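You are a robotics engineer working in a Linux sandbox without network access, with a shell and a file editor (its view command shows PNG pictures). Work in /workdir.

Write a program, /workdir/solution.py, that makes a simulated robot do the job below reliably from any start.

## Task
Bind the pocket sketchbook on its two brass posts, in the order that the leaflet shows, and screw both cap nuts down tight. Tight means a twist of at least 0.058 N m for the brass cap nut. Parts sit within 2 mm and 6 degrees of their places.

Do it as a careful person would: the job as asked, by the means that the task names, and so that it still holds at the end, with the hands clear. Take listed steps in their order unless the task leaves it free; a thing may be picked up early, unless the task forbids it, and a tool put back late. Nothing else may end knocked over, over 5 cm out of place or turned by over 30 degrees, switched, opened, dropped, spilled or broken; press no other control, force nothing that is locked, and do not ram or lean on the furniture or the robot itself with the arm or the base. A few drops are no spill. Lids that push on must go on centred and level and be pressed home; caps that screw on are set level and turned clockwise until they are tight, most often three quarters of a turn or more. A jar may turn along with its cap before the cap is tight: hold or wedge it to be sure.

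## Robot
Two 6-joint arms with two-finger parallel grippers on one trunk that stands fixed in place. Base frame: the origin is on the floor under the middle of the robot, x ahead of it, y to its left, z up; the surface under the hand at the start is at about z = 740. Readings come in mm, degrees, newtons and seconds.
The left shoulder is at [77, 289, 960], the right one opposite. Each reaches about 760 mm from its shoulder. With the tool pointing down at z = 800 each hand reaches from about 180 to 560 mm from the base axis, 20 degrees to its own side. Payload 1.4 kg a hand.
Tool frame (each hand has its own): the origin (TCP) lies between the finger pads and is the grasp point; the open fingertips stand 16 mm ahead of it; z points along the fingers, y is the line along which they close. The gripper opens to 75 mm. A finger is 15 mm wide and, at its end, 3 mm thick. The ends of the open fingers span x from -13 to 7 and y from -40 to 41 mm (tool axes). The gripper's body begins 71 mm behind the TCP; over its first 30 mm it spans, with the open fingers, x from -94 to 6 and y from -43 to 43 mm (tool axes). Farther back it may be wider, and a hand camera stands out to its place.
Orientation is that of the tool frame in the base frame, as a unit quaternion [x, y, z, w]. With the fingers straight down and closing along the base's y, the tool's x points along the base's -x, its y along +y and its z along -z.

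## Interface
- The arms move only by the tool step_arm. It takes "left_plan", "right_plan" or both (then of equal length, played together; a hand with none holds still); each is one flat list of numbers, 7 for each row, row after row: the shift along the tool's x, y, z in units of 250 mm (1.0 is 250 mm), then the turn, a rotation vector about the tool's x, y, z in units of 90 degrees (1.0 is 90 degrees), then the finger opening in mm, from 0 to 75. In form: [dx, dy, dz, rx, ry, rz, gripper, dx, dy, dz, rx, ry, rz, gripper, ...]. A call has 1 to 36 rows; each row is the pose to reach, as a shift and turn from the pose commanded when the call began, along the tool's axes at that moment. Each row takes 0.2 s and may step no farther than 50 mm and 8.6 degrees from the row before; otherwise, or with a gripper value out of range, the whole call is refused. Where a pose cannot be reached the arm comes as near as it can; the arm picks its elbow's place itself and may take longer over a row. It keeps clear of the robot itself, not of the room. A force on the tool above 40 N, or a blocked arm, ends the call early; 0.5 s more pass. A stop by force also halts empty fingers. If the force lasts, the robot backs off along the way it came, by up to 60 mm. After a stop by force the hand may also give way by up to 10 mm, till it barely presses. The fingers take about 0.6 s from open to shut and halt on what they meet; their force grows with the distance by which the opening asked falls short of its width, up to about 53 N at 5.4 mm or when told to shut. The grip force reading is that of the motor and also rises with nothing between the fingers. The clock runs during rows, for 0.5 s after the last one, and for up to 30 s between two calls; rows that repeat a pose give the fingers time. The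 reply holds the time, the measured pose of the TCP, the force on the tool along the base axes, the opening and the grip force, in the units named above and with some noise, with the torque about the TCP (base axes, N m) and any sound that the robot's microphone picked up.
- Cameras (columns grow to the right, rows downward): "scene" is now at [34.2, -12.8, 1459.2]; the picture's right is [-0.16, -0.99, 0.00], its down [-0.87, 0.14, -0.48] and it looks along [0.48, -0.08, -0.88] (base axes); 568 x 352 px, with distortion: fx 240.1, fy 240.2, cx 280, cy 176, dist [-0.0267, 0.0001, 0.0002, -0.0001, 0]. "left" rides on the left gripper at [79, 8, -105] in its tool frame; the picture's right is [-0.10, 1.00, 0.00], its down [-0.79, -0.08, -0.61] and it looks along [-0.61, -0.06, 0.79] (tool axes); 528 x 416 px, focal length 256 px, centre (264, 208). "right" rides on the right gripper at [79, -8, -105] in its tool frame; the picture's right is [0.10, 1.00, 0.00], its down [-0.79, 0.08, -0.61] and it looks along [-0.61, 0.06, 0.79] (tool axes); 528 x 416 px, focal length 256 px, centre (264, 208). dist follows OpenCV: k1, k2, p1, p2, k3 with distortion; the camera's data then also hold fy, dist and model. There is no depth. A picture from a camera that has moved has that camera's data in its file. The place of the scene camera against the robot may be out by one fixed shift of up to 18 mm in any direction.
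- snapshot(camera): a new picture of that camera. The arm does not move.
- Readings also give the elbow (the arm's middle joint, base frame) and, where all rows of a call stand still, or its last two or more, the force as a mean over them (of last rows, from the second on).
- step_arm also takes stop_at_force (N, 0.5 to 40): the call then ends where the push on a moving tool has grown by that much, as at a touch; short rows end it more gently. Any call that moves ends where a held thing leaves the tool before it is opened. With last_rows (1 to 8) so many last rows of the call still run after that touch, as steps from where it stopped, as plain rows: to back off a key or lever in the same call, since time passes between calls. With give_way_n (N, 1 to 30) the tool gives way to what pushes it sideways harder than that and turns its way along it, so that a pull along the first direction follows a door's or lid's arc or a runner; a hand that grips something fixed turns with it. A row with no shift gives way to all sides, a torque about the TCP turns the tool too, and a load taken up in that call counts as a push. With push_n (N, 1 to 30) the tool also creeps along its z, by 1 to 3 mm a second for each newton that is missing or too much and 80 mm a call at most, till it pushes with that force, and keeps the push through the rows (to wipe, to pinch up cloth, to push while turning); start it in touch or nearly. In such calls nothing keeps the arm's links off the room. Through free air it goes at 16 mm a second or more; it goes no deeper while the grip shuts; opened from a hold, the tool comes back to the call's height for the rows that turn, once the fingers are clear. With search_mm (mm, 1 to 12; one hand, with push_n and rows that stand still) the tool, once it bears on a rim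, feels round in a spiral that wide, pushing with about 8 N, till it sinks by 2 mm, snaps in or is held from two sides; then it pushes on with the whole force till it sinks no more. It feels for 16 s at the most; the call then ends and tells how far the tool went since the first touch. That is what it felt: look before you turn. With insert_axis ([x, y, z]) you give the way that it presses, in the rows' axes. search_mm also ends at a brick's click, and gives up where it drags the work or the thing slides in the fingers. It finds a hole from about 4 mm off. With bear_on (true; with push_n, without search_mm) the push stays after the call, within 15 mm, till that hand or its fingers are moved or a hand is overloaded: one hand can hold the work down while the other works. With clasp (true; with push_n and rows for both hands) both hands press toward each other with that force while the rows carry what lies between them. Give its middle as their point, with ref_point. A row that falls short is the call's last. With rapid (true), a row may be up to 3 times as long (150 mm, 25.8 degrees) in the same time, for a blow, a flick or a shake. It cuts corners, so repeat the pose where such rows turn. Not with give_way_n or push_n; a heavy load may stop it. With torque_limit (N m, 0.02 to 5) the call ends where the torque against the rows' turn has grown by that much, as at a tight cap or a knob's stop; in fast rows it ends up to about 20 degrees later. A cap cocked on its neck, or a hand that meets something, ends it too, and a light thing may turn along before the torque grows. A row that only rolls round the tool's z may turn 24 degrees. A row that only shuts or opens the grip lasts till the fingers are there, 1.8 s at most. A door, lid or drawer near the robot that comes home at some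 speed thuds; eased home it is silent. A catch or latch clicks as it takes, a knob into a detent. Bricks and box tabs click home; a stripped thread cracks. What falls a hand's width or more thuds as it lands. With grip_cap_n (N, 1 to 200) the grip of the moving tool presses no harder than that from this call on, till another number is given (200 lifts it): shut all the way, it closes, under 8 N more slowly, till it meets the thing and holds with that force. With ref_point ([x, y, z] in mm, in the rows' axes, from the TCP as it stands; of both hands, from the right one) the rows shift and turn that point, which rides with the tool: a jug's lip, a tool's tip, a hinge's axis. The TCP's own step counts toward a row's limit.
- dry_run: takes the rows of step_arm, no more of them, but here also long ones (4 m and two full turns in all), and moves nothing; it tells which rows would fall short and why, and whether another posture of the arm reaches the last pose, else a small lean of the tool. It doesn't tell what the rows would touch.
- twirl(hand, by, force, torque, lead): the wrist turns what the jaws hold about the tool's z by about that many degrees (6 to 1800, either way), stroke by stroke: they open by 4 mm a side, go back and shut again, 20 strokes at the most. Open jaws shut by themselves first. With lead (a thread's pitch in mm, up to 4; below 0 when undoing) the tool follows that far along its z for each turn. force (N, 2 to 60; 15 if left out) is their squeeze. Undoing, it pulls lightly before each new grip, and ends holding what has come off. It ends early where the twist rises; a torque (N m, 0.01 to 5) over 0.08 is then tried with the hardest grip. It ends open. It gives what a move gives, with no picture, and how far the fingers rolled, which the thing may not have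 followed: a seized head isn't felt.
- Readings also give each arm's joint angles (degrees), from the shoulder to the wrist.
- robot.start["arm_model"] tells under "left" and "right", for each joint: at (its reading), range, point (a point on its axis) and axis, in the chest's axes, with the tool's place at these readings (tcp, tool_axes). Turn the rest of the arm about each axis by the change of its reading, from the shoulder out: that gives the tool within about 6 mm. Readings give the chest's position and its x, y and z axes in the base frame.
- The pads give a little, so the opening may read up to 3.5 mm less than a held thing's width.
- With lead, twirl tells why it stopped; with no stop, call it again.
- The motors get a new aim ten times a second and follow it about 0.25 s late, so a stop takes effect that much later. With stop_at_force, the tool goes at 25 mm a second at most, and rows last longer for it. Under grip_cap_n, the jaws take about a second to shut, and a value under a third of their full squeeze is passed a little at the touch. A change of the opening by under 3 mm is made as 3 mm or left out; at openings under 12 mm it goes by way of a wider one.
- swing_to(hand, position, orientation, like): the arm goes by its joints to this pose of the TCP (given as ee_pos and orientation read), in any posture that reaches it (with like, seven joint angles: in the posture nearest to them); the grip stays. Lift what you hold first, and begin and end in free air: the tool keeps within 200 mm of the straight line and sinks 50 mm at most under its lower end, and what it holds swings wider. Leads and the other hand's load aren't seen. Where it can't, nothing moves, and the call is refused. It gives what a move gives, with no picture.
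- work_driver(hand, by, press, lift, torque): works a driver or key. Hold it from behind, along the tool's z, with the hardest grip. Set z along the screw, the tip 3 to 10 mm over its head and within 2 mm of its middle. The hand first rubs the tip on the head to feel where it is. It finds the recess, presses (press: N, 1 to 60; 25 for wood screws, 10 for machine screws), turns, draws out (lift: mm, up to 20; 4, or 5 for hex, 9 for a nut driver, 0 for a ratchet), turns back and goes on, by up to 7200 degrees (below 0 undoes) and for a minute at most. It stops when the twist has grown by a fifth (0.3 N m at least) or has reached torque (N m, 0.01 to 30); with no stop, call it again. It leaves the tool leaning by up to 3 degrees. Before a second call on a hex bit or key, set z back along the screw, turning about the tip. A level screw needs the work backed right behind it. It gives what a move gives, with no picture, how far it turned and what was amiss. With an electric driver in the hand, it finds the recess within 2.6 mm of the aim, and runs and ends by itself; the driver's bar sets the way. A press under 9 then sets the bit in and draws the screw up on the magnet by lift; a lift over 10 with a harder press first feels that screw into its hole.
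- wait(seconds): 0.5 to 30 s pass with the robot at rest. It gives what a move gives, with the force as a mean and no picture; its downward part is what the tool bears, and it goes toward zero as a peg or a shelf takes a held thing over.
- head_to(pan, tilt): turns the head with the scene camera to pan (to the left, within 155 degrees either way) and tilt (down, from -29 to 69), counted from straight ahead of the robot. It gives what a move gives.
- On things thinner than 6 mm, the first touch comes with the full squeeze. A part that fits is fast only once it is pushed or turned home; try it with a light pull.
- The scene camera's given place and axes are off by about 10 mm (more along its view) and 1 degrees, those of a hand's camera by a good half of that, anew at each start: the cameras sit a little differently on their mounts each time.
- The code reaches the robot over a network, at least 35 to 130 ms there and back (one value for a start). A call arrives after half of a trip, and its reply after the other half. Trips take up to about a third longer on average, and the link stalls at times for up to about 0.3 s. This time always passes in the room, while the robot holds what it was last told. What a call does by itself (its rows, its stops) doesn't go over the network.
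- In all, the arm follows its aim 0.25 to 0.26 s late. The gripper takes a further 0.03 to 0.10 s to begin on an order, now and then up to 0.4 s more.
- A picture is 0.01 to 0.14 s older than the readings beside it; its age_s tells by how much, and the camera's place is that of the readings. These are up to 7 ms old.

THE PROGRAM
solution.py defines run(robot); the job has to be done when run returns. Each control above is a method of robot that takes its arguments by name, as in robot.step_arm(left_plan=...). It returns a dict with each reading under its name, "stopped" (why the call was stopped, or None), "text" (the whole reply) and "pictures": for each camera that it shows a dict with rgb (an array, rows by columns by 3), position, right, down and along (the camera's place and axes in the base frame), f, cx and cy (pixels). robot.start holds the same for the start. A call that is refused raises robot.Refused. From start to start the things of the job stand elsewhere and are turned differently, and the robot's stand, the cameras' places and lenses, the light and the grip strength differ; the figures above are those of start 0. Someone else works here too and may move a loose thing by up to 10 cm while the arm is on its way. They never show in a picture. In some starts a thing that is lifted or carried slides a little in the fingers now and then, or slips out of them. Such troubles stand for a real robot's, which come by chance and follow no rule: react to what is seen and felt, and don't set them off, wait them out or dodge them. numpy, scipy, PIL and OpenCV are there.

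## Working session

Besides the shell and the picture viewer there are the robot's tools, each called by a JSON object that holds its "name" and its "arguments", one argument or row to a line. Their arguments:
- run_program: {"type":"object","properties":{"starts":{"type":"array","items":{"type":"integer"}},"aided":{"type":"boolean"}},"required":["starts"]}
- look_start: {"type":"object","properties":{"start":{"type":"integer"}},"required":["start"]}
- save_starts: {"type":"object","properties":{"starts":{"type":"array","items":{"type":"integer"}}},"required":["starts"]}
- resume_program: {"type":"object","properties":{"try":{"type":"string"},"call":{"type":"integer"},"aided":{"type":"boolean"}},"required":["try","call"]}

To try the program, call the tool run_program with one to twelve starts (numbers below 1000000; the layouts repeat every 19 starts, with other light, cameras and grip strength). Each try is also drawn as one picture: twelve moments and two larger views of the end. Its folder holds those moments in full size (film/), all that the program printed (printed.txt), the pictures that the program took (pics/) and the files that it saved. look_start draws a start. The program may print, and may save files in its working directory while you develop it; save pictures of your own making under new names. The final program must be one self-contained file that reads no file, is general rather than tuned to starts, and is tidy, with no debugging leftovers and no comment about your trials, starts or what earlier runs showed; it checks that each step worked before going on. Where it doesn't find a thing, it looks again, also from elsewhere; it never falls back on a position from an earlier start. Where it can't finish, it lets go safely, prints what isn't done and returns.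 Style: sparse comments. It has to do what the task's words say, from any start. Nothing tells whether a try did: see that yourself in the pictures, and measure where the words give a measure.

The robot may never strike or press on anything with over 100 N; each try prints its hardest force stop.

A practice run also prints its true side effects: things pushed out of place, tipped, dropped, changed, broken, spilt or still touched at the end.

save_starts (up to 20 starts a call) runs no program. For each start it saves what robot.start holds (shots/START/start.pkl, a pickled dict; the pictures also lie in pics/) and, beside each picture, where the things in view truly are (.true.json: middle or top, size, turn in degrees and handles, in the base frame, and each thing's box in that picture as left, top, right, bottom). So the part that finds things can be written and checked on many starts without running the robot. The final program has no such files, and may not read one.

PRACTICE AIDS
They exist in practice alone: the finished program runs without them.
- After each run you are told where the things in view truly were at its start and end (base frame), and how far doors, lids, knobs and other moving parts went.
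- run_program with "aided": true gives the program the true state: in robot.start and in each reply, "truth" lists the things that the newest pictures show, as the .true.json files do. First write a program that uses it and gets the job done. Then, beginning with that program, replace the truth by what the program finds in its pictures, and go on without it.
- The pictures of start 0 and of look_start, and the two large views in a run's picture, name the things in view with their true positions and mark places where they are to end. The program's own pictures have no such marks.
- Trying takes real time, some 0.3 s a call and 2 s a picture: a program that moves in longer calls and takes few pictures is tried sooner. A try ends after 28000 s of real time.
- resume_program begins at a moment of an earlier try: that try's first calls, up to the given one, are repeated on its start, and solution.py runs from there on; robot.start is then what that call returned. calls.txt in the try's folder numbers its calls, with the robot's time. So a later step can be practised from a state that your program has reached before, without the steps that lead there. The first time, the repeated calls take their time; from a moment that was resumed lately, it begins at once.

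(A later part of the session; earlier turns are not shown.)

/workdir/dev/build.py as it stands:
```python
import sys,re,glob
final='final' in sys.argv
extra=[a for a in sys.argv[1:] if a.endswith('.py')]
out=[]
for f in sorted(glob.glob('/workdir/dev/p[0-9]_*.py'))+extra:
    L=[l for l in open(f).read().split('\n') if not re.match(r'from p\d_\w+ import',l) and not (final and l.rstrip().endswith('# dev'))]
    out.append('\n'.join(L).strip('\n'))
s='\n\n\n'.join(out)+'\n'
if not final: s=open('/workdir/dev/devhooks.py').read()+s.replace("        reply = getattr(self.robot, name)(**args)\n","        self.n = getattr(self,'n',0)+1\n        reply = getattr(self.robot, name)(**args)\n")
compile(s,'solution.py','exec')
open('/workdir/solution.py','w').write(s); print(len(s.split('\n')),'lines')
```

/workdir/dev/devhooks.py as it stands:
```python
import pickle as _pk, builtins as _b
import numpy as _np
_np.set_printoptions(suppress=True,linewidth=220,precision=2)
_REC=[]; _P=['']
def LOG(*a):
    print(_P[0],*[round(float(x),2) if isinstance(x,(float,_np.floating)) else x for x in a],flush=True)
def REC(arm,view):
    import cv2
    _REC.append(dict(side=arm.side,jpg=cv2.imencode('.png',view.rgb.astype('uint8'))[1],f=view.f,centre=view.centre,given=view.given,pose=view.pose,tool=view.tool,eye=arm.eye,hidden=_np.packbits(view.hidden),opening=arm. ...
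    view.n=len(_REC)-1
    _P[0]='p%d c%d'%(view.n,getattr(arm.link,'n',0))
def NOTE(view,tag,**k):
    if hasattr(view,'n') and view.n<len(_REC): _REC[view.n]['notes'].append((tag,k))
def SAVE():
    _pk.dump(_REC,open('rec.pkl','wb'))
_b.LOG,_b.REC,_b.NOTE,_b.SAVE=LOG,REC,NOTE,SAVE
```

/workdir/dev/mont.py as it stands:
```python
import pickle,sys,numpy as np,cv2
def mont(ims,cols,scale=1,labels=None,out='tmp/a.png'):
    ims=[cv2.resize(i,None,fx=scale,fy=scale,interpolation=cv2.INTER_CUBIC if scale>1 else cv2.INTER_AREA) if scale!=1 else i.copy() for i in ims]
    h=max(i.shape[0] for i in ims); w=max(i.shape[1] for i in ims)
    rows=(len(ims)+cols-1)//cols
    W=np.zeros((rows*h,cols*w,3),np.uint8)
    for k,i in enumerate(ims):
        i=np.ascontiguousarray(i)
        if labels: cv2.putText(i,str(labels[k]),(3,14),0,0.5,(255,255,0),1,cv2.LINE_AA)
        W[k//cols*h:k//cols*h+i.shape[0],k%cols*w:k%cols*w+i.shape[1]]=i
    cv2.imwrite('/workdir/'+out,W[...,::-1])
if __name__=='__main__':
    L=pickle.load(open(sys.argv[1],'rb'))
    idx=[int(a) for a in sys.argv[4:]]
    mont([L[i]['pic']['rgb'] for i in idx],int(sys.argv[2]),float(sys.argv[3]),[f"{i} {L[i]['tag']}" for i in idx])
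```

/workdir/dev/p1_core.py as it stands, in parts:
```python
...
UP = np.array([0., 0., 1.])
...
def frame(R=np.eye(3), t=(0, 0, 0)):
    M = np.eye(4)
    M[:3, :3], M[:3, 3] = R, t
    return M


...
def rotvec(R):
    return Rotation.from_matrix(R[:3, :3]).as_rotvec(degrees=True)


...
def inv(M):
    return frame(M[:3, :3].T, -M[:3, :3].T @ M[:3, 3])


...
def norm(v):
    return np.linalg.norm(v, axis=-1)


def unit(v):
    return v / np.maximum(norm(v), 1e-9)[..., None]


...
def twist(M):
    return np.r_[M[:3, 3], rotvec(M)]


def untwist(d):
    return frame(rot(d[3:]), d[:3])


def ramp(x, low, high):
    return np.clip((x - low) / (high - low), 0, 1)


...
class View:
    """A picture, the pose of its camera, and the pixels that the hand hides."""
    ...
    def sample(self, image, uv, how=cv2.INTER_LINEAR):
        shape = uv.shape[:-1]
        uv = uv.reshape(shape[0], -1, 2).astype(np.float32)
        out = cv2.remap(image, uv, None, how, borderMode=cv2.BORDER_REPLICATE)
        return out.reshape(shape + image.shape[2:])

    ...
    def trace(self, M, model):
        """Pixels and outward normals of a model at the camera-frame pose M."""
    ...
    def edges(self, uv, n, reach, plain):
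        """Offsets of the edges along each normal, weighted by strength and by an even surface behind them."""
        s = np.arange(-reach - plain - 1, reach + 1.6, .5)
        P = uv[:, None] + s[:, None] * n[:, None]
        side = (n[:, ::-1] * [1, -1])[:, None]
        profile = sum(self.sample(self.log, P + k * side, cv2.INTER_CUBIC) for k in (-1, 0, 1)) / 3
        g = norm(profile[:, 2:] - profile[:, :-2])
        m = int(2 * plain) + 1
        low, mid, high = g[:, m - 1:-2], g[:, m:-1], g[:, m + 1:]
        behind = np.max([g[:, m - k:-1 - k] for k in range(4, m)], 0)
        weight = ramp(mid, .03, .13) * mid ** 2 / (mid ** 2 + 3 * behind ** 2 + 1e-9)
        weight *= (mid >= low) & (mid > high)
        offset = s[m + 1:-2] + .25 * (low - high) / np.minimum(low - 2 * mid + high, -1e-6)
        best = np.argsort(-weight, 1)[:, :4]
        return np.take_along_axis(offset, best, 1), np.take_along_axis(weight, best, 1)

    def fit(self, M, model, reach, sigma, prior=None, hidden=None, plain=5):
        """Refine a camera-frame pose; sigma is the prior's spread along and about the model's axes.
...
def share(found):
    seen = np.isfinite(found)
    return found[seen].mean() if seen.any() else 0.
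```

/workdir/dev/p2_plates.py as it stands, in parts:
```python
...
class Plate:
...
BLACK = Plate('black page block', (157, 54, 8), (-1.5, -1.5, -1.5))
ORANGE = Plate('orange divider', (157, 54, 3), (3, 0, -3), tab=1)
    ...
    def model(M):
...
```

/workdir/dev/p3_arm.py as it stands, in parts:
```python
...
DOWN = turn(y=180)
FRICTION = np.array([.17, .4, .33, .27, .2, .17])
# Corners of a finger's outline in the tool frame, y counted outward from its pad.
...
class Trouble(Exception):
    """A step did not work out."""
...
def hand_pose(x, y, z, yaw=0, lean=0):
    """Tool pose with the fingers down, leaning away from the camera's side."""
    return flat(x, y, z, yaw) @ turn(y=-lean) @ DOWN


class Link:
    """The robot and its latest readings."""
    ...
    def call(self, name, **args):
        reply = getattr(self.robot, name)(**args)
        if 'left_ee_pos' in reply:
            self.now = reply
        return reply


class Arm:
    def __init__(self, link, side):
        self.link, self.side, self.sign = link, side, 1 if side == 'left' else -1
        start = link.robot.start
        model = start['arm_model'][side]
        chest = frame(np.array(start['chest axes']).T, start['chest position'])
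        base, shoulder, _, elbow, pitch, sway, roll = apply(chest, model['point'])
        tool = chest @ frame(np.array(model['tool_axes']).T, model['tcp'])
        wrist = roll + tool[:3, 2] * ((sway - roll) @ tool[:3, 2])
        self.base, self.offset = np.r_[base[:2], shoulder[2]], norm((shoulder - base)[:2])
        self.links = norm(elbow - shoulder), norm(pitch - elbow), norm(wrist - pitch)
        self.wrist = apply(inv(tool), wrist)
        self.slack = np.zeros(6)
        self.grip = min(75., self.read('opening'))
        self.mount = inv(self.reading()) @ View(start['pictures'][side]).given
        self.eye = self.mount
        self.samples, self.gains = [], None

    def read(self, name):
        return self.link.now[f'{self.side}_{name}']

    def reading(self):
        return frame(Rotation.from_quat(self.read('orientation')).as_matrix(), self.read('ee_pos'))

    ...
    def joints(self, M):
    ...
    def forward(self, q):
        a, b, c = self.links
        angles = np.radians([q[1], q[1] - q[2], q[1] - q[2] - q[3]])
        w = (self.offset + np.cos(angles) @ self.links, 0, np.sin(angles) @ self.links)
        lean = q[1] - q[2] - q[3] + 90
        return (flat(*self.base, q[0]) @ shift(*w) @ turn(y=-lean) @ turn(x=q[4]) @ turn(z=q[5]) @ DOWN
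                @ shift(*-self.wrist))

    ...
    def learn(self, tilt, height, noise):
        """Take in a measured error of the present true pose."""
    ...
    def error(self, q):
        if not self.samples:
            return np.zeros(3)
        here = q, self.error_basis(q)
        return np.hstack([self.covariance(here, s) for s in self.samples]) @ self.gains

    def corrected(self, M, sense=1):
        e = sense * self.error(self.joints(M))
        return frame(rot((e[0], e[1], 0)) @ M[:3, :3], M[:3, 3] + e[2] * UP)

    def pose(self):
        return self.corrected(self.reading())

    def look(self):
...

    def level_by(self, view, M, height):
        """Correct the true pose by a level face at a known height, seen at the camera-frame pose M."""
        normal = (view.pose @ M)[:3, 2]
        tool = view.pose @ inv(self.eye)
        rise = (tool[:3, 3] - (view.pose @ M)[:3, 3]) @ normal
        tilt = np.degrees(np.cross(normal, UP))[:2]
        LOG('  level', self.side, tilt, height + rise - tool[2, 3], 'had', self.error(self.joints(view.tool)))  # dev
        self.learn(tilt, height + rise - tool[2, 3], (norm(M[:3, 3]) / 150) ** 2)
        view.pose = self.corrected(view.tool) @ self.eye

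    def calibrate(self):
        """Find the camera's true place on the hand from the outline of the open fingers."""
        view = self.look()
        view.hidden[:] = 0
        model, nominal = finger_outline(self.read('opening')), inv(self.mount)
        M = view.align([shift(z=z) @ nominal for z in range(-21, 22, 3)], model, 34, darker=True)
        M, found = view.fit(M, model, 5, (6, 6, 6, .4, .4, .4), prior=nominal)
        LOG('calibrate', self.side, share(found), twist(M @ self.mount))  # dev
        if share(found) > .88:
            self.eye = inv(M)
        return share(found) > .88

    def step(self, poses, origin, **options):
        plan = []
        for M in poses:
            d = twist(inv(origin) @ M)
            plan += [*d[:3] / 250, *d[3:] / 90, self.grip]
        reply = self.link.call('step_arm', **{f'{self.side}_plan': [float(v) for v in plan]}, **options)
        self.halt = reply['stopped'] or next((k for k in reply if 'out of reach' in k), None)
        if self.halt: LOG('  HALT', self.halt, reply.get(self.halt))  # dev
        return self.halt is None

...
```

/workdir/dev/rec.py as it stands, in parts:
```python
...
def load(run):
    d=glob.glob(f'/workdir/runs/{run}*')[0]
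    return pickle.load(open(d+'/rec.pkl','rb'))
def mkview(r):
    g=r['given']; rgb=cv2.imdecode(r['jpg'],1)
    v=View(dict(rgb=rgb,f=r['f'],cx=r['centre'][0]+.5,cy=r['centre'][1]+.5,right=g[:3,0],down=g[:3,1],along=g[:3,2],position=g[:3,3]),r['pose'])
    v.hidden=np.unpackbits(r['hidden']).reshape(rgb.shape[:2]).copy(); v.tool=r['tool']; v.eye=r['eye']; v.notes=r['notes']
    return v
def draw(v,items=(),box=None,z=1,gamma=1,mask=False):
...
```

View /workdir/tmp/a.png

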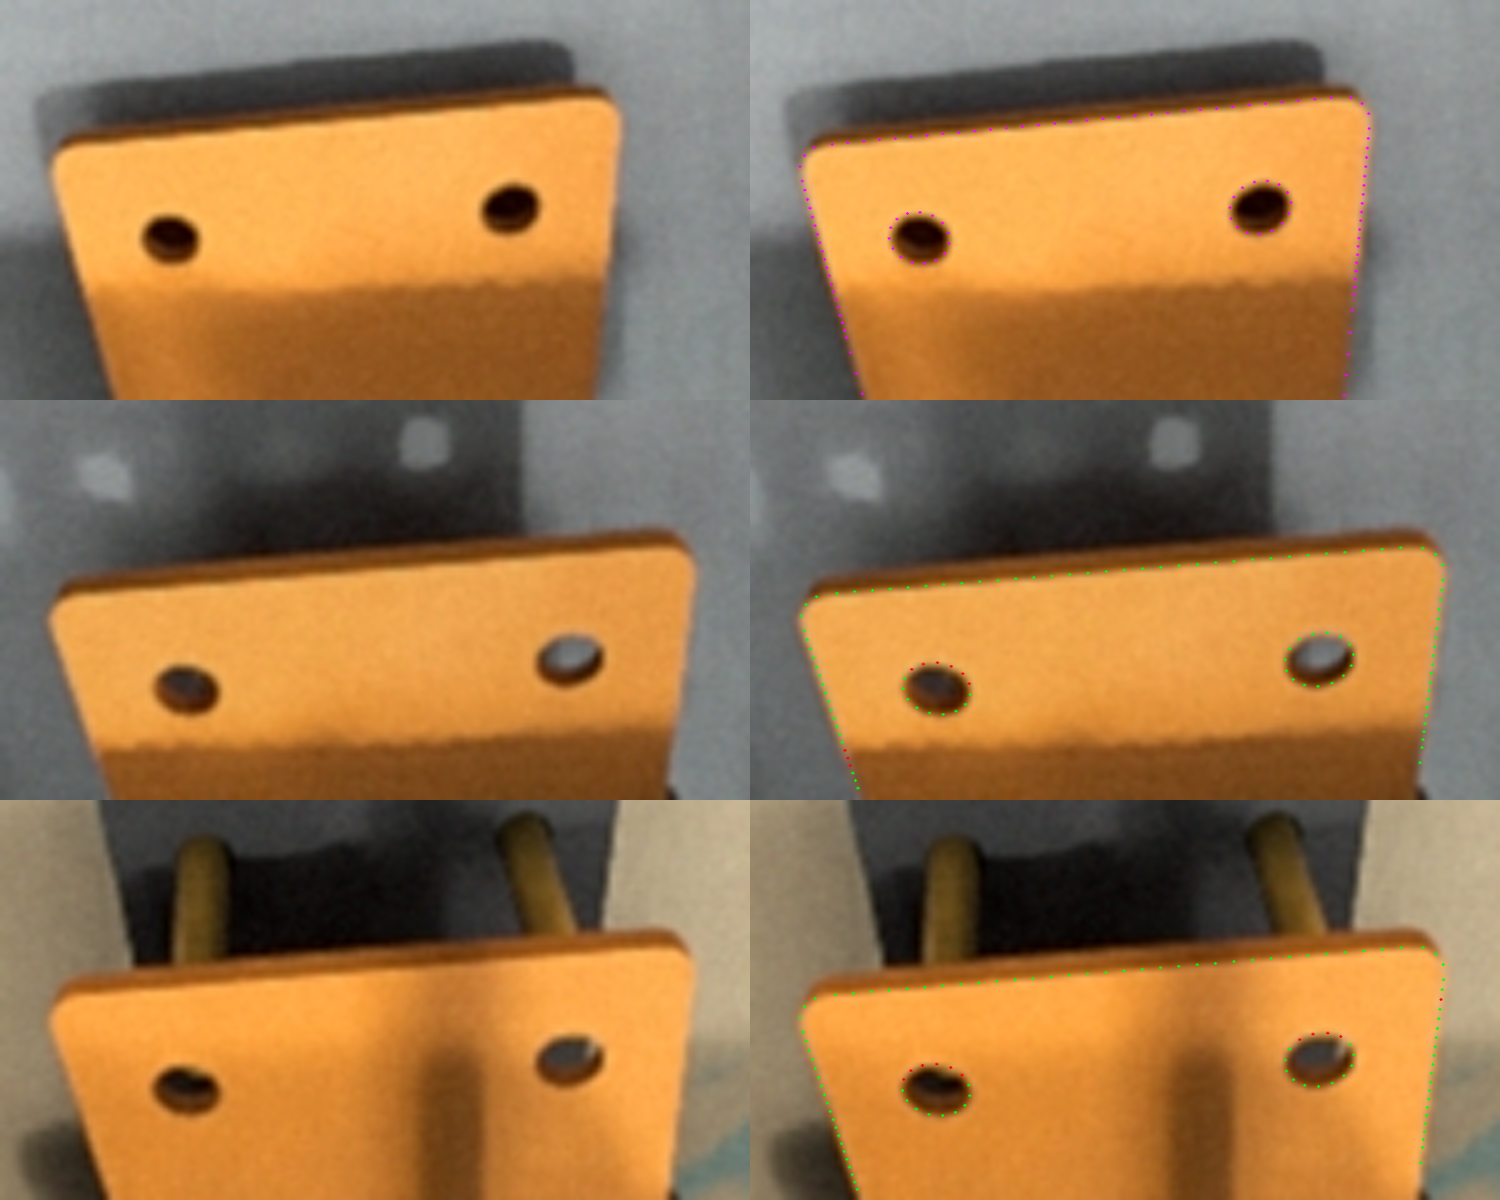

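```bash
cd /workdir; python3 - <<'E'
import re
s=open('dev/p1_core.py').read()
old=s[s.index("        profile = sum(self.sample(self.log"):s.index("        best = np.argsort(-weight, 1)")]
new='''        profile = sum(self.sample(self.rgb, P + k * side, cv2.INTER_CUBIC) for k in (-1, 0, 1)) / 3
        change = profile[:, 2:] - profile[:, :-2]
        g, contrast = norm(change), norm(change / (profile[:, 1:-1] + 30))
        m = int(2 * plain) + 1
        low, mid, high, strength = g[:, m - 1:-2], g[:, m:-1], g[:, m + 1:], contrast[:, m:-1]
        behind = np.max([contrast[:, m - k:-1 - k] for k in range(4, m)], 0)
        weight = ramp(strength, .03, .13) * strength ** 2 / (strength ** 2 + 3 * behind ** 2 + 1e-9)
        weight *= (mid >= low) & (mid > high)
        offset = s[m + 1:-2] + .25 * (low - high) / np.minimum(low - 2 * mid + high, -1e-6)
'''
open('tmp/old_core.py','w').write(s)
open('dev/p1_core.py','w').write(s.replace(old,new))
E
cat > tmp/bias.py <<'E'
import sys; sys.path.insert(0,'dev'); sys.path.insert(0,'tmp')
from rec import *
import old_core
R=load('007_start2')
new=View.edges
for i,p in [(3,BLACK),(4,BLACK),(5,BLACK),(6,BLACK),(12,BLACK),(20,BLACK),(31,ORANGE),(32,ORANGE),(33,ORANGE),(34,ORANGE),(40,ORANGE),(44,ORANGE)]:
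    v=mkview(R[i]); M0=[k['M'] for t,k in v.notes if t in('see','held')][0]
    for name,fn in(('log',old_core.View.edges),('raw',new)):
        View.edges=fn
        M,f=v.fit(M0,p.model,3,(3,3,3,2,2,2))
        uv,n=v.trace(M,p.model); o,w=v.edges(uv,n,2,5); k=np.argmax(w*np.exp(-o**2/2),1); r=o[np.arange(len(o)),k]; ok=np.isfinite(f)&(abs(r)<1.5)
        H=np.arange(len(r))>=len(p.outline); X=p.model[:,0]
        print(i,name,round(share(f),2),np.array([r[ok&m].mean() for m in(H&(X<0),H&(X>0),~H&(X<-10.9),~H&(X>-9)&(X<12),~H&(X>12)&(X<140),~H&(X>145))]),twist(v.eye@M)[:3])
E
python3 tmp/bias.py 2>/dev/null
```

```text
3 log 0.97 [-0.07 -0.16  0.04  0.04 -0.05  0.03] [36.02 -1.93 19.47]
3 raw 0.97 [-0.12 -0.19  0.04  0.04 -0.05  0.02] [36.02 -1.93 19.48]
4 log 1.0 [-0.07 -0.16  0.05  0.   -0.01   nan] [26.27  0.13 -4.8 ]
4 raw 1.0 [-0.11 -0.17  0.03 -0.   -0.     nan] [26.26  0.14 -4.79]
5 log 0.96 [-0.04 -0.17  0.13  0.05 -0.03   nan] [26.16  0.12 -4.59]
5 raw 0.96 [-0.08 -0.18  0.11  0.05 -0.02   nan] [26.16  0.12 -4.6 ]
6 log 1.0 [-0.07 -0.13  0.04  0.01 -0.03   nan] [26.17  0.13 -4.62]
6 raw 1.0 [-0.11 -0.14  0.03 -0.   -0.01   nan] [26.17  0.12 -4.64]
12 log 1.0 [-0.11 -0.14  0.04  0.03 -0.03   nan] [26.15  0.14 -4.59]
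12 raw 1.0 [-0.15 -0.16  0.03  0.03 -0.01   nan] [26.14  0.15 -4.6 ]
20 log 0.99 [-0.19 -0.14  0.04 -0.03 -0.02   nan] [26.2   0.09 -4.72]
20 raw 0.99 [-0.24 -0.14  0.02 -0.03 -0.01   nan] [26.2   0.09 -4.75]
31 log 0.85 [ 1.19  0.35  0.01  0.17 -0.19  0.11] [35.16  1.72 23.73]
31 raw 0.97 [ 0.64  0.27  0.12  0.1  -0.08  0.06] [34.97  1.78 23.81]
32 log 0.89 [ 1.18  0.25  0.04  0.22 -0.46  0.25] [30.16 -0.02  1.97]
32 raw 0.99 [ 0.59  0.23  0.14  0.15 -0.2   0.11] [30.    0.03  1.97]
33 log 0.89 [ 0.66  0.24  0.11  0.15 -0.44  0.21] [29.94  0.02  2.27]
33 raw 1.0 [ 0.36  0.17  0.1   0.13 -0.26  0.14] [29.93  0.06  2.11]
34 log 0.96 [ 0.57  0.22  0.12  0.16 -0.32  0.14] [30.07  0.04  1.91]
34 raw 1.0 [ 0.31  0.13  0.1   0.1  -0.12  0.06] [30.03  0.06  1.89]
40 log 0.94 [ 0.75  0.24  0.13  0.19 -0.31  0.17] [30.08  0.01  1.87]
40 raw 1.0 [ 0.41  0.16  0.13  0.13 -0.21  0.16] [30.    0.02  1.9 ]
44 log 0.93 [ 0.76  0.22  0.1   0.19 -0.28  0.17] [30.04  0.01  1.96]
44 raw 0.99 [ 0.44  0.15  0.12  0.12 -0.17  0.1 ] [29.99  0.04  1.91]
```

```bash
cd /workdir
python3 - <<'E'
s=open('dev/p3_arm.py').read()
s=s.replace("FRICTION = np.array([.17, .4, .33, .27, .2, .17])","FRICTION = np.array([.17, .34, .24, .22, .2, .17])\nSWING = np.array([.9, 1.2, -1, 1.2, .7, .7])")
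s=s.replace("""        self.samples, self.gains = [], None
""","""        self.aim, self.halt, self.load, self.held = self.reading(), None, None, None
        self.samples, self.gains = [], None
""")
a=s.index("    def level_by("); b=s.index("    def calibrate(")
s=s[:a]+'''    def level_by(self, view, *faces):
        """Correct the true pose by level faces, each a camera-frame pose and a known height."""
        tool = view.pose @ inv(self.eye)
        poses = [(view.pose @ M, height) for M, height in faces]
        normal = unit(np.median([W[:3, 2] for W, _ in poses], 0))
        rise = np.median([height + (tool - W)[:3, 3] @ normal for W, height in poses]) - tool[2, 3]
        tilt = np.degrees(np.cross(normal, UP))[:2]
        LOG('  level', self.side, tilt, rise, 'had', self.error(self.joints(view.tool)))  # dev
        self.learn(tilt, rise, (min(norm(M[:3, 3]) for M, _ in faces) / 150) ** 2)
        view.pose = self.corrected(view.tool) @ self.eye

'''+s[b:]
a=s.index("    def step(")
s=s[:a]+'''    def step(self, poses, **options):
        """Command these poses, a row each; tells whether all were run."""
        self.halt = None
        while poses and not self.halt:
            count = len(poses) if len(poses) <= 30 else 24
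            plan = []
            for M in poses[:count]:
                d = twist(inv(self.aim) @ M)
                plan += [*d[:3] / 250, *d[3:] / 90, self.grip]
            reply = self.link.call('step_arm', **{f'{self.side}_plan': [float(v) for v in plan]}, **options)
            self.halt = reply['stopped'] or next((v for k, v in reply.items() if 'out of reach' in k), None)
            self.aim, poses = poses[count - 1], poses[count:]
        if self.halt:
            LOG('  HALT', self.halt)  # dev
            self.aim = self.reading()
        self.slack = np.clip(self.joints(self.aim) - self.joints(self.reading()), -FRICTION, FRICTION)
        return not self.halt

    def move(self, goal, speed=30., **options):
        """Move the true tool to a pose, leading each joint by its friction; speed is in mm a row."""
        q0, q1 = self.joints(self.reading()), self.joints(self.corrected(goal, -1))
        lead = np.where(abs(q1 - q0) > .04, np.sign(q1 - q0) * FRICTION, self.slack)
        qa, qb = q0 + self.slack, q1 + lead
        A, B = self.forward(qa), self.forward(qb)
        size = max(norm(B[:3, 3] - A[:3, 3]) / speed, norm(rotvec(inv(A) @ B)) / 5.5, abs(qb - qa)[5] / 6.5)
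        n = int(size) + 1
        marks = np.r_[.3 / n, np.arange(1, n) / n, 1 - np.array([.45, .15, 0, 0]) / n]
        self.aim = A
        return self.step([frame(self.forward(qa + t * (qb - qa))[:3, :3], A[:3, 3] + t * (B - A)[:3, 3])
                          for t in marks], **options)

    def go(self, goal, speed=30., within=4.):
        """Move through free air and make sure of getting there."""
        for _ in range(3):
            self.move(goal, speed)
            if self.link.now['stopped']:
                raise Trouble(f'the {self.side} arm was stopped: {self.halt}')
            miss = twist(inv(goal) @ self.pose())
            if norm(miss[:3]) + norm(miss[3:]) < within:
                return
        if norm(miss[:3]) + norm(miss[3:]) > within + 6:
            raise Trouble(f'the {self.side} arm does not reach its goal')

    def home_in(self, goal, measure):
        """Come down on a goal that measure() renews, always from one side, and average out the scatter.
        Gives the command that suits it best."""
        self.aim = self.forward(self.joints(self.reading()) + self.slack)
        best = self.forward(self.joints(self.corrected(goal, -1)) - np.sign(SWING) * FRICTION)
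        good = 0
        for _ in range(8):
            q = self.joints(best)
            start = self.joints(self.aim)
            rows = [(start + q + SWING) / 2] + [q + t * SWING for t in (1, 1, .7, .45, .25, .1, .04, 0, 0)]
            if not self.step([self.forward(row) for row in rows]):
                break
            miss = twist(inv(self.pose()) @ measure())
            size = max(norm(miss[:2]), abs(miss[2]) / 1.5, norm(miss[3:]))
            good = good + 1 if size < 1.1 else 0
            LOG('  home', miss, good)  # dev
            best = best @ untwist(miss * (.9 if not good else 1 / (good + .7)))
            if good > 1 or good and size < .4:
                return best
        raise Trouble(f'the {self.side} hand does not settle on its goal')

    def fingers(self, opening, force=None):
        self.grip = opening
        self.step([self.aim] * (3 if force else 1), **({'grip_cap_n': force} if force else {}))
        return self.read('opening')
'''
open('dev/p3_arm.py','w').write(s)
E
cat > dev/x_survey.py <<'E'
def run(robot):
    link=Link(robot); arms=[Arm(link,s) for s in('left','right')]
    try:
        for a in arms:
            a.go(hand_pose(230,a.sign*400,930))
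        for a in arms:
            a.go(hand_pose(270,a.sign*320,950)); a.calibrate()
            for x,y,z,lean in((270,320,950,0),(350,300,950,16),(330,40,930,16),(260,60,950,0)):
                a.go(hand_pose(x,a.sign*y,z,0,lean),within=8)
                a.look()
            a.go(hand_pose(230,a.sign*400,930))
    finally: SAVE()
E
python3 dev/build.py dev/x_survey.py
```

```text
679 lines
```

{"name": "run_program", "arguments": {
  "starts": [0,1,3,5,6,8,10,12]
}}

```text
start 0: the program ran to its end; ended at 40 s after 25 calls; force stops 0; side effects: none; picture: runs/012_start0/film.png
truly, at the start (base frame, mm): sketchbook back middle [506.0, -27.0, 762.0], turned 121.0 degrees; black page block middle [481.0, -415.0, 759.0], turned 0.0 degrees; orange divider middle [495.0, 270.0, 756.0], turned 2.0 degrees; kraft page block middle [487.0, 354.0, 759.0], turned 2.0 degrees; pink divider middle [486.0, -330.0, 756.0], turned 0.0 degrees; white page block middle [484.0, -245.0, 759.0], turned 180.0 degrees; painted cover middle [494.0, 185.0, 757.0], turned 2.0 degrees; brass cap nut middle [300.0, 167.0, 748.0], turned -88.0 degrees; brass cap nut middle [372.0, -216.0, 752.0], turned -91.0 degrees; cover board middle [461.0, 269.0, 747.0], turned -88.0 degrees; pages board middle [452.0, -330.0, 747.0], turned -90.0 degrees
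truly, at the end (base frame, mm): sketchbook back middle [506.0, -27.0, 762.0], turned 121.0 degrees; black page block middle [481.0, -415.0, 759.0], turned 0.0 degrees; orange divider middle [495.0, 270.0, 756.0], turned 2.0 degrees; kraft page block middle [487.0, 354.0, 759.0], turned 2.0 degrees; pink divider middle [486.0, -330.0, 756.0], turned 0.0 degrees; white page block middle [484.0, -245.0, 759.0], turned 180.0 degrees; painted cover middle [494.0, 185.0, 757.0], turned 2.0 degrees; brass cap nut middle [300.0, 167.0, 748.0], turned -88.0 degrees; brass cap nut middle [372.0, -216.0, 752.0], turned -91.0 degrees; pages board middle [452.0, -330.0, 747.0], turned -90.0 degrees; cover board middle [461.0, 269.0, 747.0], turned -88.0 degrees
p0 c4 calibrate left 0.99 [ 6.49  7.8   3.03  0.07 -0.05 -0.45]
p5 c16 calibrate right 0.99 [ 6.26  2.5   2.29 -0.19 -0.47 -0.23]

start 1: the program ran to its end; ended at 37 s after 24 calls; force stops 0; side effects: none; picture: runs/012_start1/film.png
truly, at the start (base frame, mm): sketchbook back middle [520.0, -113.0, 762.0], turned 154.0 degrees; black page block middle [481.0, -465.0, 759.0], turned 0.0 degrees; orange divider middle [498.0, 201.0, 756.0], turned 5.0 degrees; kraft page block middle [485.0, 285.0, 759.0], turned 5.0 degrees; pink divider middle [486.0, -380.0, 756.0], turned 0.0 degrees; white page block middle [484.0, -295.0, 759.0], turned 180.0 degrees; painted cover middle [502.0, 116.0, 757.0], turned 5.0 degrees; brass cap nut middle [296.0, 160.0, 746.0], turned -167.0 degrees; brass cap nut middle [403.0, -242.0, 746.0], turned -95.0 degrees; pages board middle [452.0, -380.0, 747.0], turned -90.0 degrees; cover board middle [464.0, 198.0, 747.0], turned -85.0 degrees
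truly, at the end (base frame, mm): sketchbook back middle [520.0, -113.0, 762.0], turned 154.0 degrees; black page block middle [481.0, -465.0, 759.0], turned 0.0 degrees; orange divider middle [498.0, 201.0, 756.0], turned 5.0 degrees; kraft page block middle [485.0, 285.0, 759.0], turned 5.0 degrees; pink divider middle [486.0, -380.0, 756.0], turned 0.0 degrees; white page block middle [484.0, -295.0, 759.0], turned 180.0 degrees; painted cover middle [502.0, 116.0, 757.0], turned 5.0 degrees; brass cap nut middle [296.0, 160.0, 746.0], turned -167.0 degrees; brass cap nut middle [403.0, -242.0, 746.0], turned -95.0 degrees; pages board middle [452.0, -380.0, 747.0], turned -90.0 degrees; cover board middle [464.0, 198.0, 747.0], turned -85.0 degrees
p0 c4 calibrate left 0.96 [-6.07  2.99  2.64  0.1  -0.03 -0.23]
p5 c15 calibrate right 0.97 [-2.83 -2.58 -1.81  0.29  0.34  0.49]

start 3: the program ran to its end; ended at 38 s after 25 calls; force stops 0; side effects: none; picture: runs/012_start3/film.png
truly, at the start (base frame, mm): sketchbook back middle [354.0, 16.0, 762.0], turned -97.0 degrees; black page block middle [381.0, -415.0, 759.0], turned 0.0 degrees; orange divider middle [410.0, 274.0, 756.0], turned -3.0 degrees; kraft page block middle [409.0, 359.0, 759.0], turned -3.0 degrees; pink divider middle [386.0, -330.0, 756.0], turned 0.0 degrees; white page block middle [384.0, -245.0, 759.0], turned 180.0 degrees; painted cover middle [401.0, 189.0, 757.0], turned -3.0 degrees; brass cap nut middle [225.0, 163.0, 752.0], turned 101.0 degrees; brass cap nut middle [245.0, -250.0, 752.0], turned -121.0 degrees; pages board middle [352.0, -330.0, 747.0], turned -90.0 degrees; cover board middle [376.0, 275.0, 747.0], turned -93.0 degrees;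 binding leaflet middle [681.0, 42.0, 873.0], turned -86.0 degrees
truly, at the end (base frame, mm): sketchbook back middle [354.0, 16.0, 762.0], turned -97.0 degrees; black page block middle [381.0, -415.0, 759.0], turned 0.0 degrees; orange divider middle [410.0, 274.0, 756.0], turned -3.0 degrees; kraft page block middle [409.0, 359.0, 759.0], turned -3.0 degrees; pink divider middle [386.0, -330.0, 756.0], turned 0.0 degrees; white page block middle [384.0, -245.0, 759.0], turned 180.0 degrees; painted cover middle [401.0, 189.0, 757.0], turned -3.0 degrees; brass cap nut middle [225.0, 163.0, 752.0], turned 101.0 degrees; brass cap nut middle [245.0, -250.0, 752.0], turned -121.0 degrees; pages board middle [352.0, -330.0, 747.0], turned -90.0 degrees; cover board middle [376.0, 275.0, 747.0], turned -93.0 degrees
p0 c4 calibrate left 0.97 [ 7.39 -5.63 -9.52  0.05 -0.14  0.03]
p5 c16 calibrate right 0.88 [-7.52 -0.75  6.53  0.21 -0.    0.07]

start 5: the program ran to its end; ended at 39 s after 25 calls; force stops 0; side effects: none; picture: runs/012_start5/film.png
truly, at the start (base frame, mm): sketchbook back middle [430.0, 43.0, 762.0], turned 55.0 degrees; black page block middle [381.0, -365.0, 759.0], turned 0.0 degrees; orange divider middle [398.0, 320.0, 756.0], turned 2.0 degrees; kraft page block middle [389.0, 404.0, 759.0], turned 2.0 degrees; pink divider middle [386.0, -280.0, 756.0], turned 0.0 degrees; white page block middle [384.0, -195.0, 759.0], turned 180.0 degrees; painted cover middle [397.0, 234.0, 757.0], turned 2.0 degrees; brass cap nut middle [292.0, 366.0, 752.0], turned 4.0 degrees; brass cap nut middle [271.0, -242.0, 752.0], turned 124.0 degrees; cover board middle [364.0, 318.0, 747.0], turned -88.0 degrees; pages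 board middle [352.0, -280.0, 747.0], turned -90.0 degrees; binding leaflet middle [674.0, 63.0, 873.0], turned -84.0 degrees
truly, at the end (base frame, mm): sketchbook back middle [430.0, 43.0, 762.0], turned 55.0 degrees; black page block middle [381.0, -365.0, 759.0], turned 0.0 degrees; orange divider middle [398.0, 320.0, 756.0], turned 2.0 degrees; kraft page block middle [389.0, 404.0, 759.0], turned 2.0 degrees; pink divider middle [386.0, -280.0, 756.0], turned 0.0 degrees; white page block middle [384.0, -195.0, 759.0], turned 180.0 degrees; painted cover middle [397.0, 234.0, 757.0], turned 2.0 degrees; brass cap nut middle [292.0, 366.0, 752.0], turned 4.0 degrees; brass cap nut middle [271.0, -242.0, 752.0], turned 124.0 degrees; cover board middle [364.0, 318.0, 747.0], turned -88.0 degrees; pages board middle [352.0, -280.0, 747.0], turned -90.0 degrees
p0 c4 calibrate left 0.99 [-1.49 -0.66  2.9  -0.15 -0.26 -0.21]
p5 c16 calibrate right 0.97 [ 0.65  2.56 -2.44  0.1  -0.15 -0.19]

start 6: the program ran to its end; ended at 38 s after 25 calls; force stops 0; side effects: none; picture: runs/012_start6/film.png
truly, at the start (base frame, mm): sketchbook back middle [530.0, 15.0, 762.0], turned -122.0 degrees; black page block middle [531.0, -365.0, 759.0], turned 0.0 degrees; orange divider middle [511.0, 292.0, 756.0], turned 0.0 degrees; kraft page block middle [506.0, 377.0, 759.0], turned 0.0 degrees; pink divider middle [536.0, -280.0, 756.0], turned 0.0 degrees; white page block middle [534.0, -195.0, 759.0], turned -180.0 degrees; painted cover middle [506.0, 207.0, 757.0], turned 0.0 degrees; brass cap nut middle [397.0, 342.0, 752.0], turned 98.0 degrees; brass cap nut middle [414.0, -149.0, 749.0], turned 148.0 degrees; cover board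 middle [477.0, 292.0, 747.0], turned -90.0 degrees; pages board middle [502.0, -280.0, 747.0], turned -90.0 degrees
truly, at the end (base frame, mm): sketchbook back middle [530.0, 15.0, 762.0], turned -122.0 degrees; black page block middle [531.0, -365.0, 759.0], turned 0.0 degrees; orange divider middle [511.0, 292.0, 756.0], turned 0.0 degrees; kraft page block middle [506.0, 377.0, 759.0], turned 0.0 degrees; pink divider middle [536.0, -280.0, 756.0], turned 0.0 degrees; white page block middle [534.0, -195.0, 759.0], turned -180.0 degrees; painted cover middle [506.0, 207.0, 757.0], turned 0.0 degrees; brass cap nut middle [397.0, 342.0, 752.0], turned 98.0 degrees; brass cap nut middle [414.0, -149.0, 749.0], turned 148.0 degrees; cover board middle [477.0, 292.0, 747.0], turned -90.0 degrees; pages board middle [502.0, -280.0, 747.0], turned -90.0 degrees
p0 c4 calibrate left 0.99 [-3.89  0.65 -7.12 -0.34 -0.13 -0.15]
p5 c16 calibrate right 1.0 [ -0.33   1.54 -12.83   0.35  -0.37  -0.48]

start 8: the program ran to its end; ended at 37 s after 25 calls; force stops 0; side effects: none; picture: runs/012_start8/film.png
truly, at the start (base frame, mm): sketchbook back middle [524.0, 37.0, 762.0], turned 24.0 degrees; black page block middle [531.0, -365.0, 759.0], turned 0.0 degrees; orange divider middle [521.0, 306.0, 756.0], turned -2.0 degrees; kraft page block middle [519.0, 391.0, 759.0], turned -2.0 degrees; pink divider middle [536.0, -280.0, 756.0], turned 0.0 degrees; white page block middle [534.0, -195.0, 759.0], turned 180.0 degrees; painted cover middle [514.0, 221.0, 757.0], turned -2.0 degrees; brass cap nut middle [408.0, 250.0, 752.0], turned -15.0 degrees; brass cap nut middle [534.0, -474.0, 746.0], turned 126.0 degrees; cover board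 middle [487.0, 307.0, 747.0], turned -92.0 degrees; pages board middle [502.0, -280.0, 747.0], turned -90.0 degrees
truly, at the end (base frame, mm): sketchbook back middle [524.0, 37.0, 762.0], turned 24.0 degrees; black page block middle [531.0, -365.0, 759.0], turned 0.0 degrees; orange divider middle [521.0, 306.0, 756.0], turned -2.0 degrees; kraft page block middle [519.0, 391.0, 759.0], turned -2.0 degrees; pink divider middle [536.0, -280.0, 756.0], turned 0.0 degrees; white page block middle [534.0, -195.0, 759.0], turned 180.0 degrees; painted cover middle [514.0, 221.0, 757.0], turned -2.0 degrees; brass cap nut middle [408.0, 250.0, 752.0], turned -15.0 degrees; brass cap nut middle [534.0, -474.0, 746.0], turned 126.0 degrees; cover board middle [487.0, 307.0, 747.0], turned -92.0 degrees; pages board middle [502.0, -280.0, 747.0], turned -90.0 degrees
p0 c4 calibrate left 1.0 [ 1.04 -2.16  0.34  0.14  0.04  0.07]
p5 c16 calibrate right 1.0 [ 7.76  6.78 -4.72 -0.13  0.17 -0.33]

start 10: the program ran to its end; ended at 40 s after 25 calls; force stops 0; side effects: none; picture: runs/012_start10/film.png
truly, at the start (base frame, mm): sketchbook back middle [366.0, 22.0, 762.0], turned -31.0 degrees; black page block middle [381.0, -365.0, 759.0], turned 0.0 degrees; orange divider middle [417.0, 282.0, 756.0], turned -2.0 degrees; kraft page block middle [415.0, 367.0, 759.0], turned -2.0 degrees; pink divider middle [386.0, -280.0, 756.0], turned 0.0 degrees; white page block middle [384.0, -195.0, 759.0], turned 180.0 degrees; painted cover middle [409.0, 197.0, 757.0], turned -2.0 degrees; brass cap nut middle [225.0, 266.0, 749.0], turned 144.0 degrees; brass cap nut middle [256.0, -357.0, 752.0], turned -33.0 degrees; cover board middle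 [383.0, 283.0, 747.0], turned -92.0 degrees; pages board middle [352.0, -280.0, 747.0], turned -90.0 degrees; binding leaflet middle [682.0, 26.0, 873.0], turned -98.0 degrees
truly, at the end (base frame, mm): sketchbook back middle [366.0, 22.0, 762.0], turned -31.0 degrees; black page block middle [381.0, -365.0, 759.0], turned 0.0 degrees; orange divider middle [417.0, 282.0, 756.0], turned -2.0 degrees; kraft page block middle [415.0, 367.0, 759.0], turned -2.0 degrees; pink divider middle [386.0, -280.0, 756.0], turned 0.0 degrees; white page block middle [384.0, -195.0, 759.0], turned 180.0 degrees; painted cover middle [409.0, 197.0, 757.0], turned -2.0 degrees; brass cap nut middle [225.0, 266.0, 749.0], turned 144.0 degrees; brass cap nut middle [256.0, -357.0, 752.0], turned -33.0 degrees; pages board middle [352.0, -280.0, 747.0], turned -90.0 degrees; cover board middle [383.0, 283.0, 747.0], turned -92.0 degrees
p0 c4 calibrate left 0.98 [-0.16  0.73 -0.33  0.16 -0.37 -0.57]
p5 c15 calibrate right 1.0 [ 3.21  4.24 -3.78  0.23  0.07 -0.16]

start 12: the program ran to its end; ended at 40 s after 26 calls; force stops 0; side effects: none; picture: runs/012_start12/film.png
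truly, at the start (base frame, mm): sketchbook back middle [565.0, -42.0, 762.0], turned 144.0 degrees; black page block middle [581.0, -415.0, 759.0], turned 0.0 degrees; orange divider middle [563.0, 255.0, 756.0], turned -2.0 degrees; kraft page block middle [562.0, 340.0, 759.0], turned -2.0 degrees; pink divider middle [586.0, -330.0, 756.0], turned 0.0 degrees; white page block middle [584.0, -245.0, 759.0], turned 180.0 degrees; painted cover middle [556.0, 170.0, 757.0], turned -2.0 degrees; brass cap nut middle [396.0, 213.0, 752.0], turned 97.0 degrees; brass cap nut middle [522.0, -176.0, 746.0], turned 169.0 degrees; pages board middle [552.0, -330.0, 747.0], turned -90.0 degrees; cover board middle [529.0, 257.0, 747.0], turned -92.0 degrees
truly, at the end (base frame, mm): sketchbook back middle [565.0, -42.0, 762.0], turned 144.0 degrees; black page block middle [581.0, -415.0, 759.0], turned 0.0 degrees; orange divider middle [563.0, 255.0, 756.0], turned -2.0 degrees; kraft page block middle [562.0, 340.0, 759.0], turned -2.0 degrees; pink divider middle [586.0, -330.0, 756.0], turned 0.0 degrees; white page block middle [584.0, -245.0, 759.0], turned 180.0 degrees; painted cover middle [556.0, 170.0, 757.0], turned -2.0 degrees; brass cap nut middle [396.0, 213.0, 752.0], turned 97.0 degrees; brass cap nut middle [522.0, -176.0, 746.0], turned 169.0 degrees; pages board middle [552.0, -330.0, 747.0], turned -90.0 degrees; cover board middle [529.0, 257.0, 747.0], turned -92.0 degrees
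p0 c4 calibrate left 0.93 [-0.3   0.2  -4.94 -0.36  0.    0.55]
p5 c16 calibrate right 0.99 [ 0.51 -5.28 -7.25 -0.16  0.26  0.49]
```

```bash
nproc; free -g | head -2
```

```text
2
               total        used        free      shared  buff/cache   available
Mem:               3           0           3           0           0           3
```

```bash
cd /workdir; python3 - <<'E'
import sys; sys.path.insert(0,'dev')
from rec import *
ims=[];lab=[]
for n in (0,1,3,5,6,8,10,12):
    R=load(f'012_start{n}/'[:-1] if n!=1 else '012_start1')
E
sed -i "s#d=glob.glob(f'/workdir/runs/{run}\*')\[0\]#d=f'/workdir/runs/{run}'#" dev/rec.py; python3 - <<'E'
import sys; sys.path.insert(0,'dev')
from rec import *
ims=[];lab=[]
for n,idx in ((3,(5,7,8,4)),(8,(1,2,7,8)),(10,(1,2,6,9)),(6,(2,3,7,8))):
    R=load(f'012_start{n}')
    for i in idx: ims.append(draw(mkview(R[i]))); lab.append(f'{n}:{i}')
mont(ims,4,.75,lab)
E
```

```text
(no output)
```

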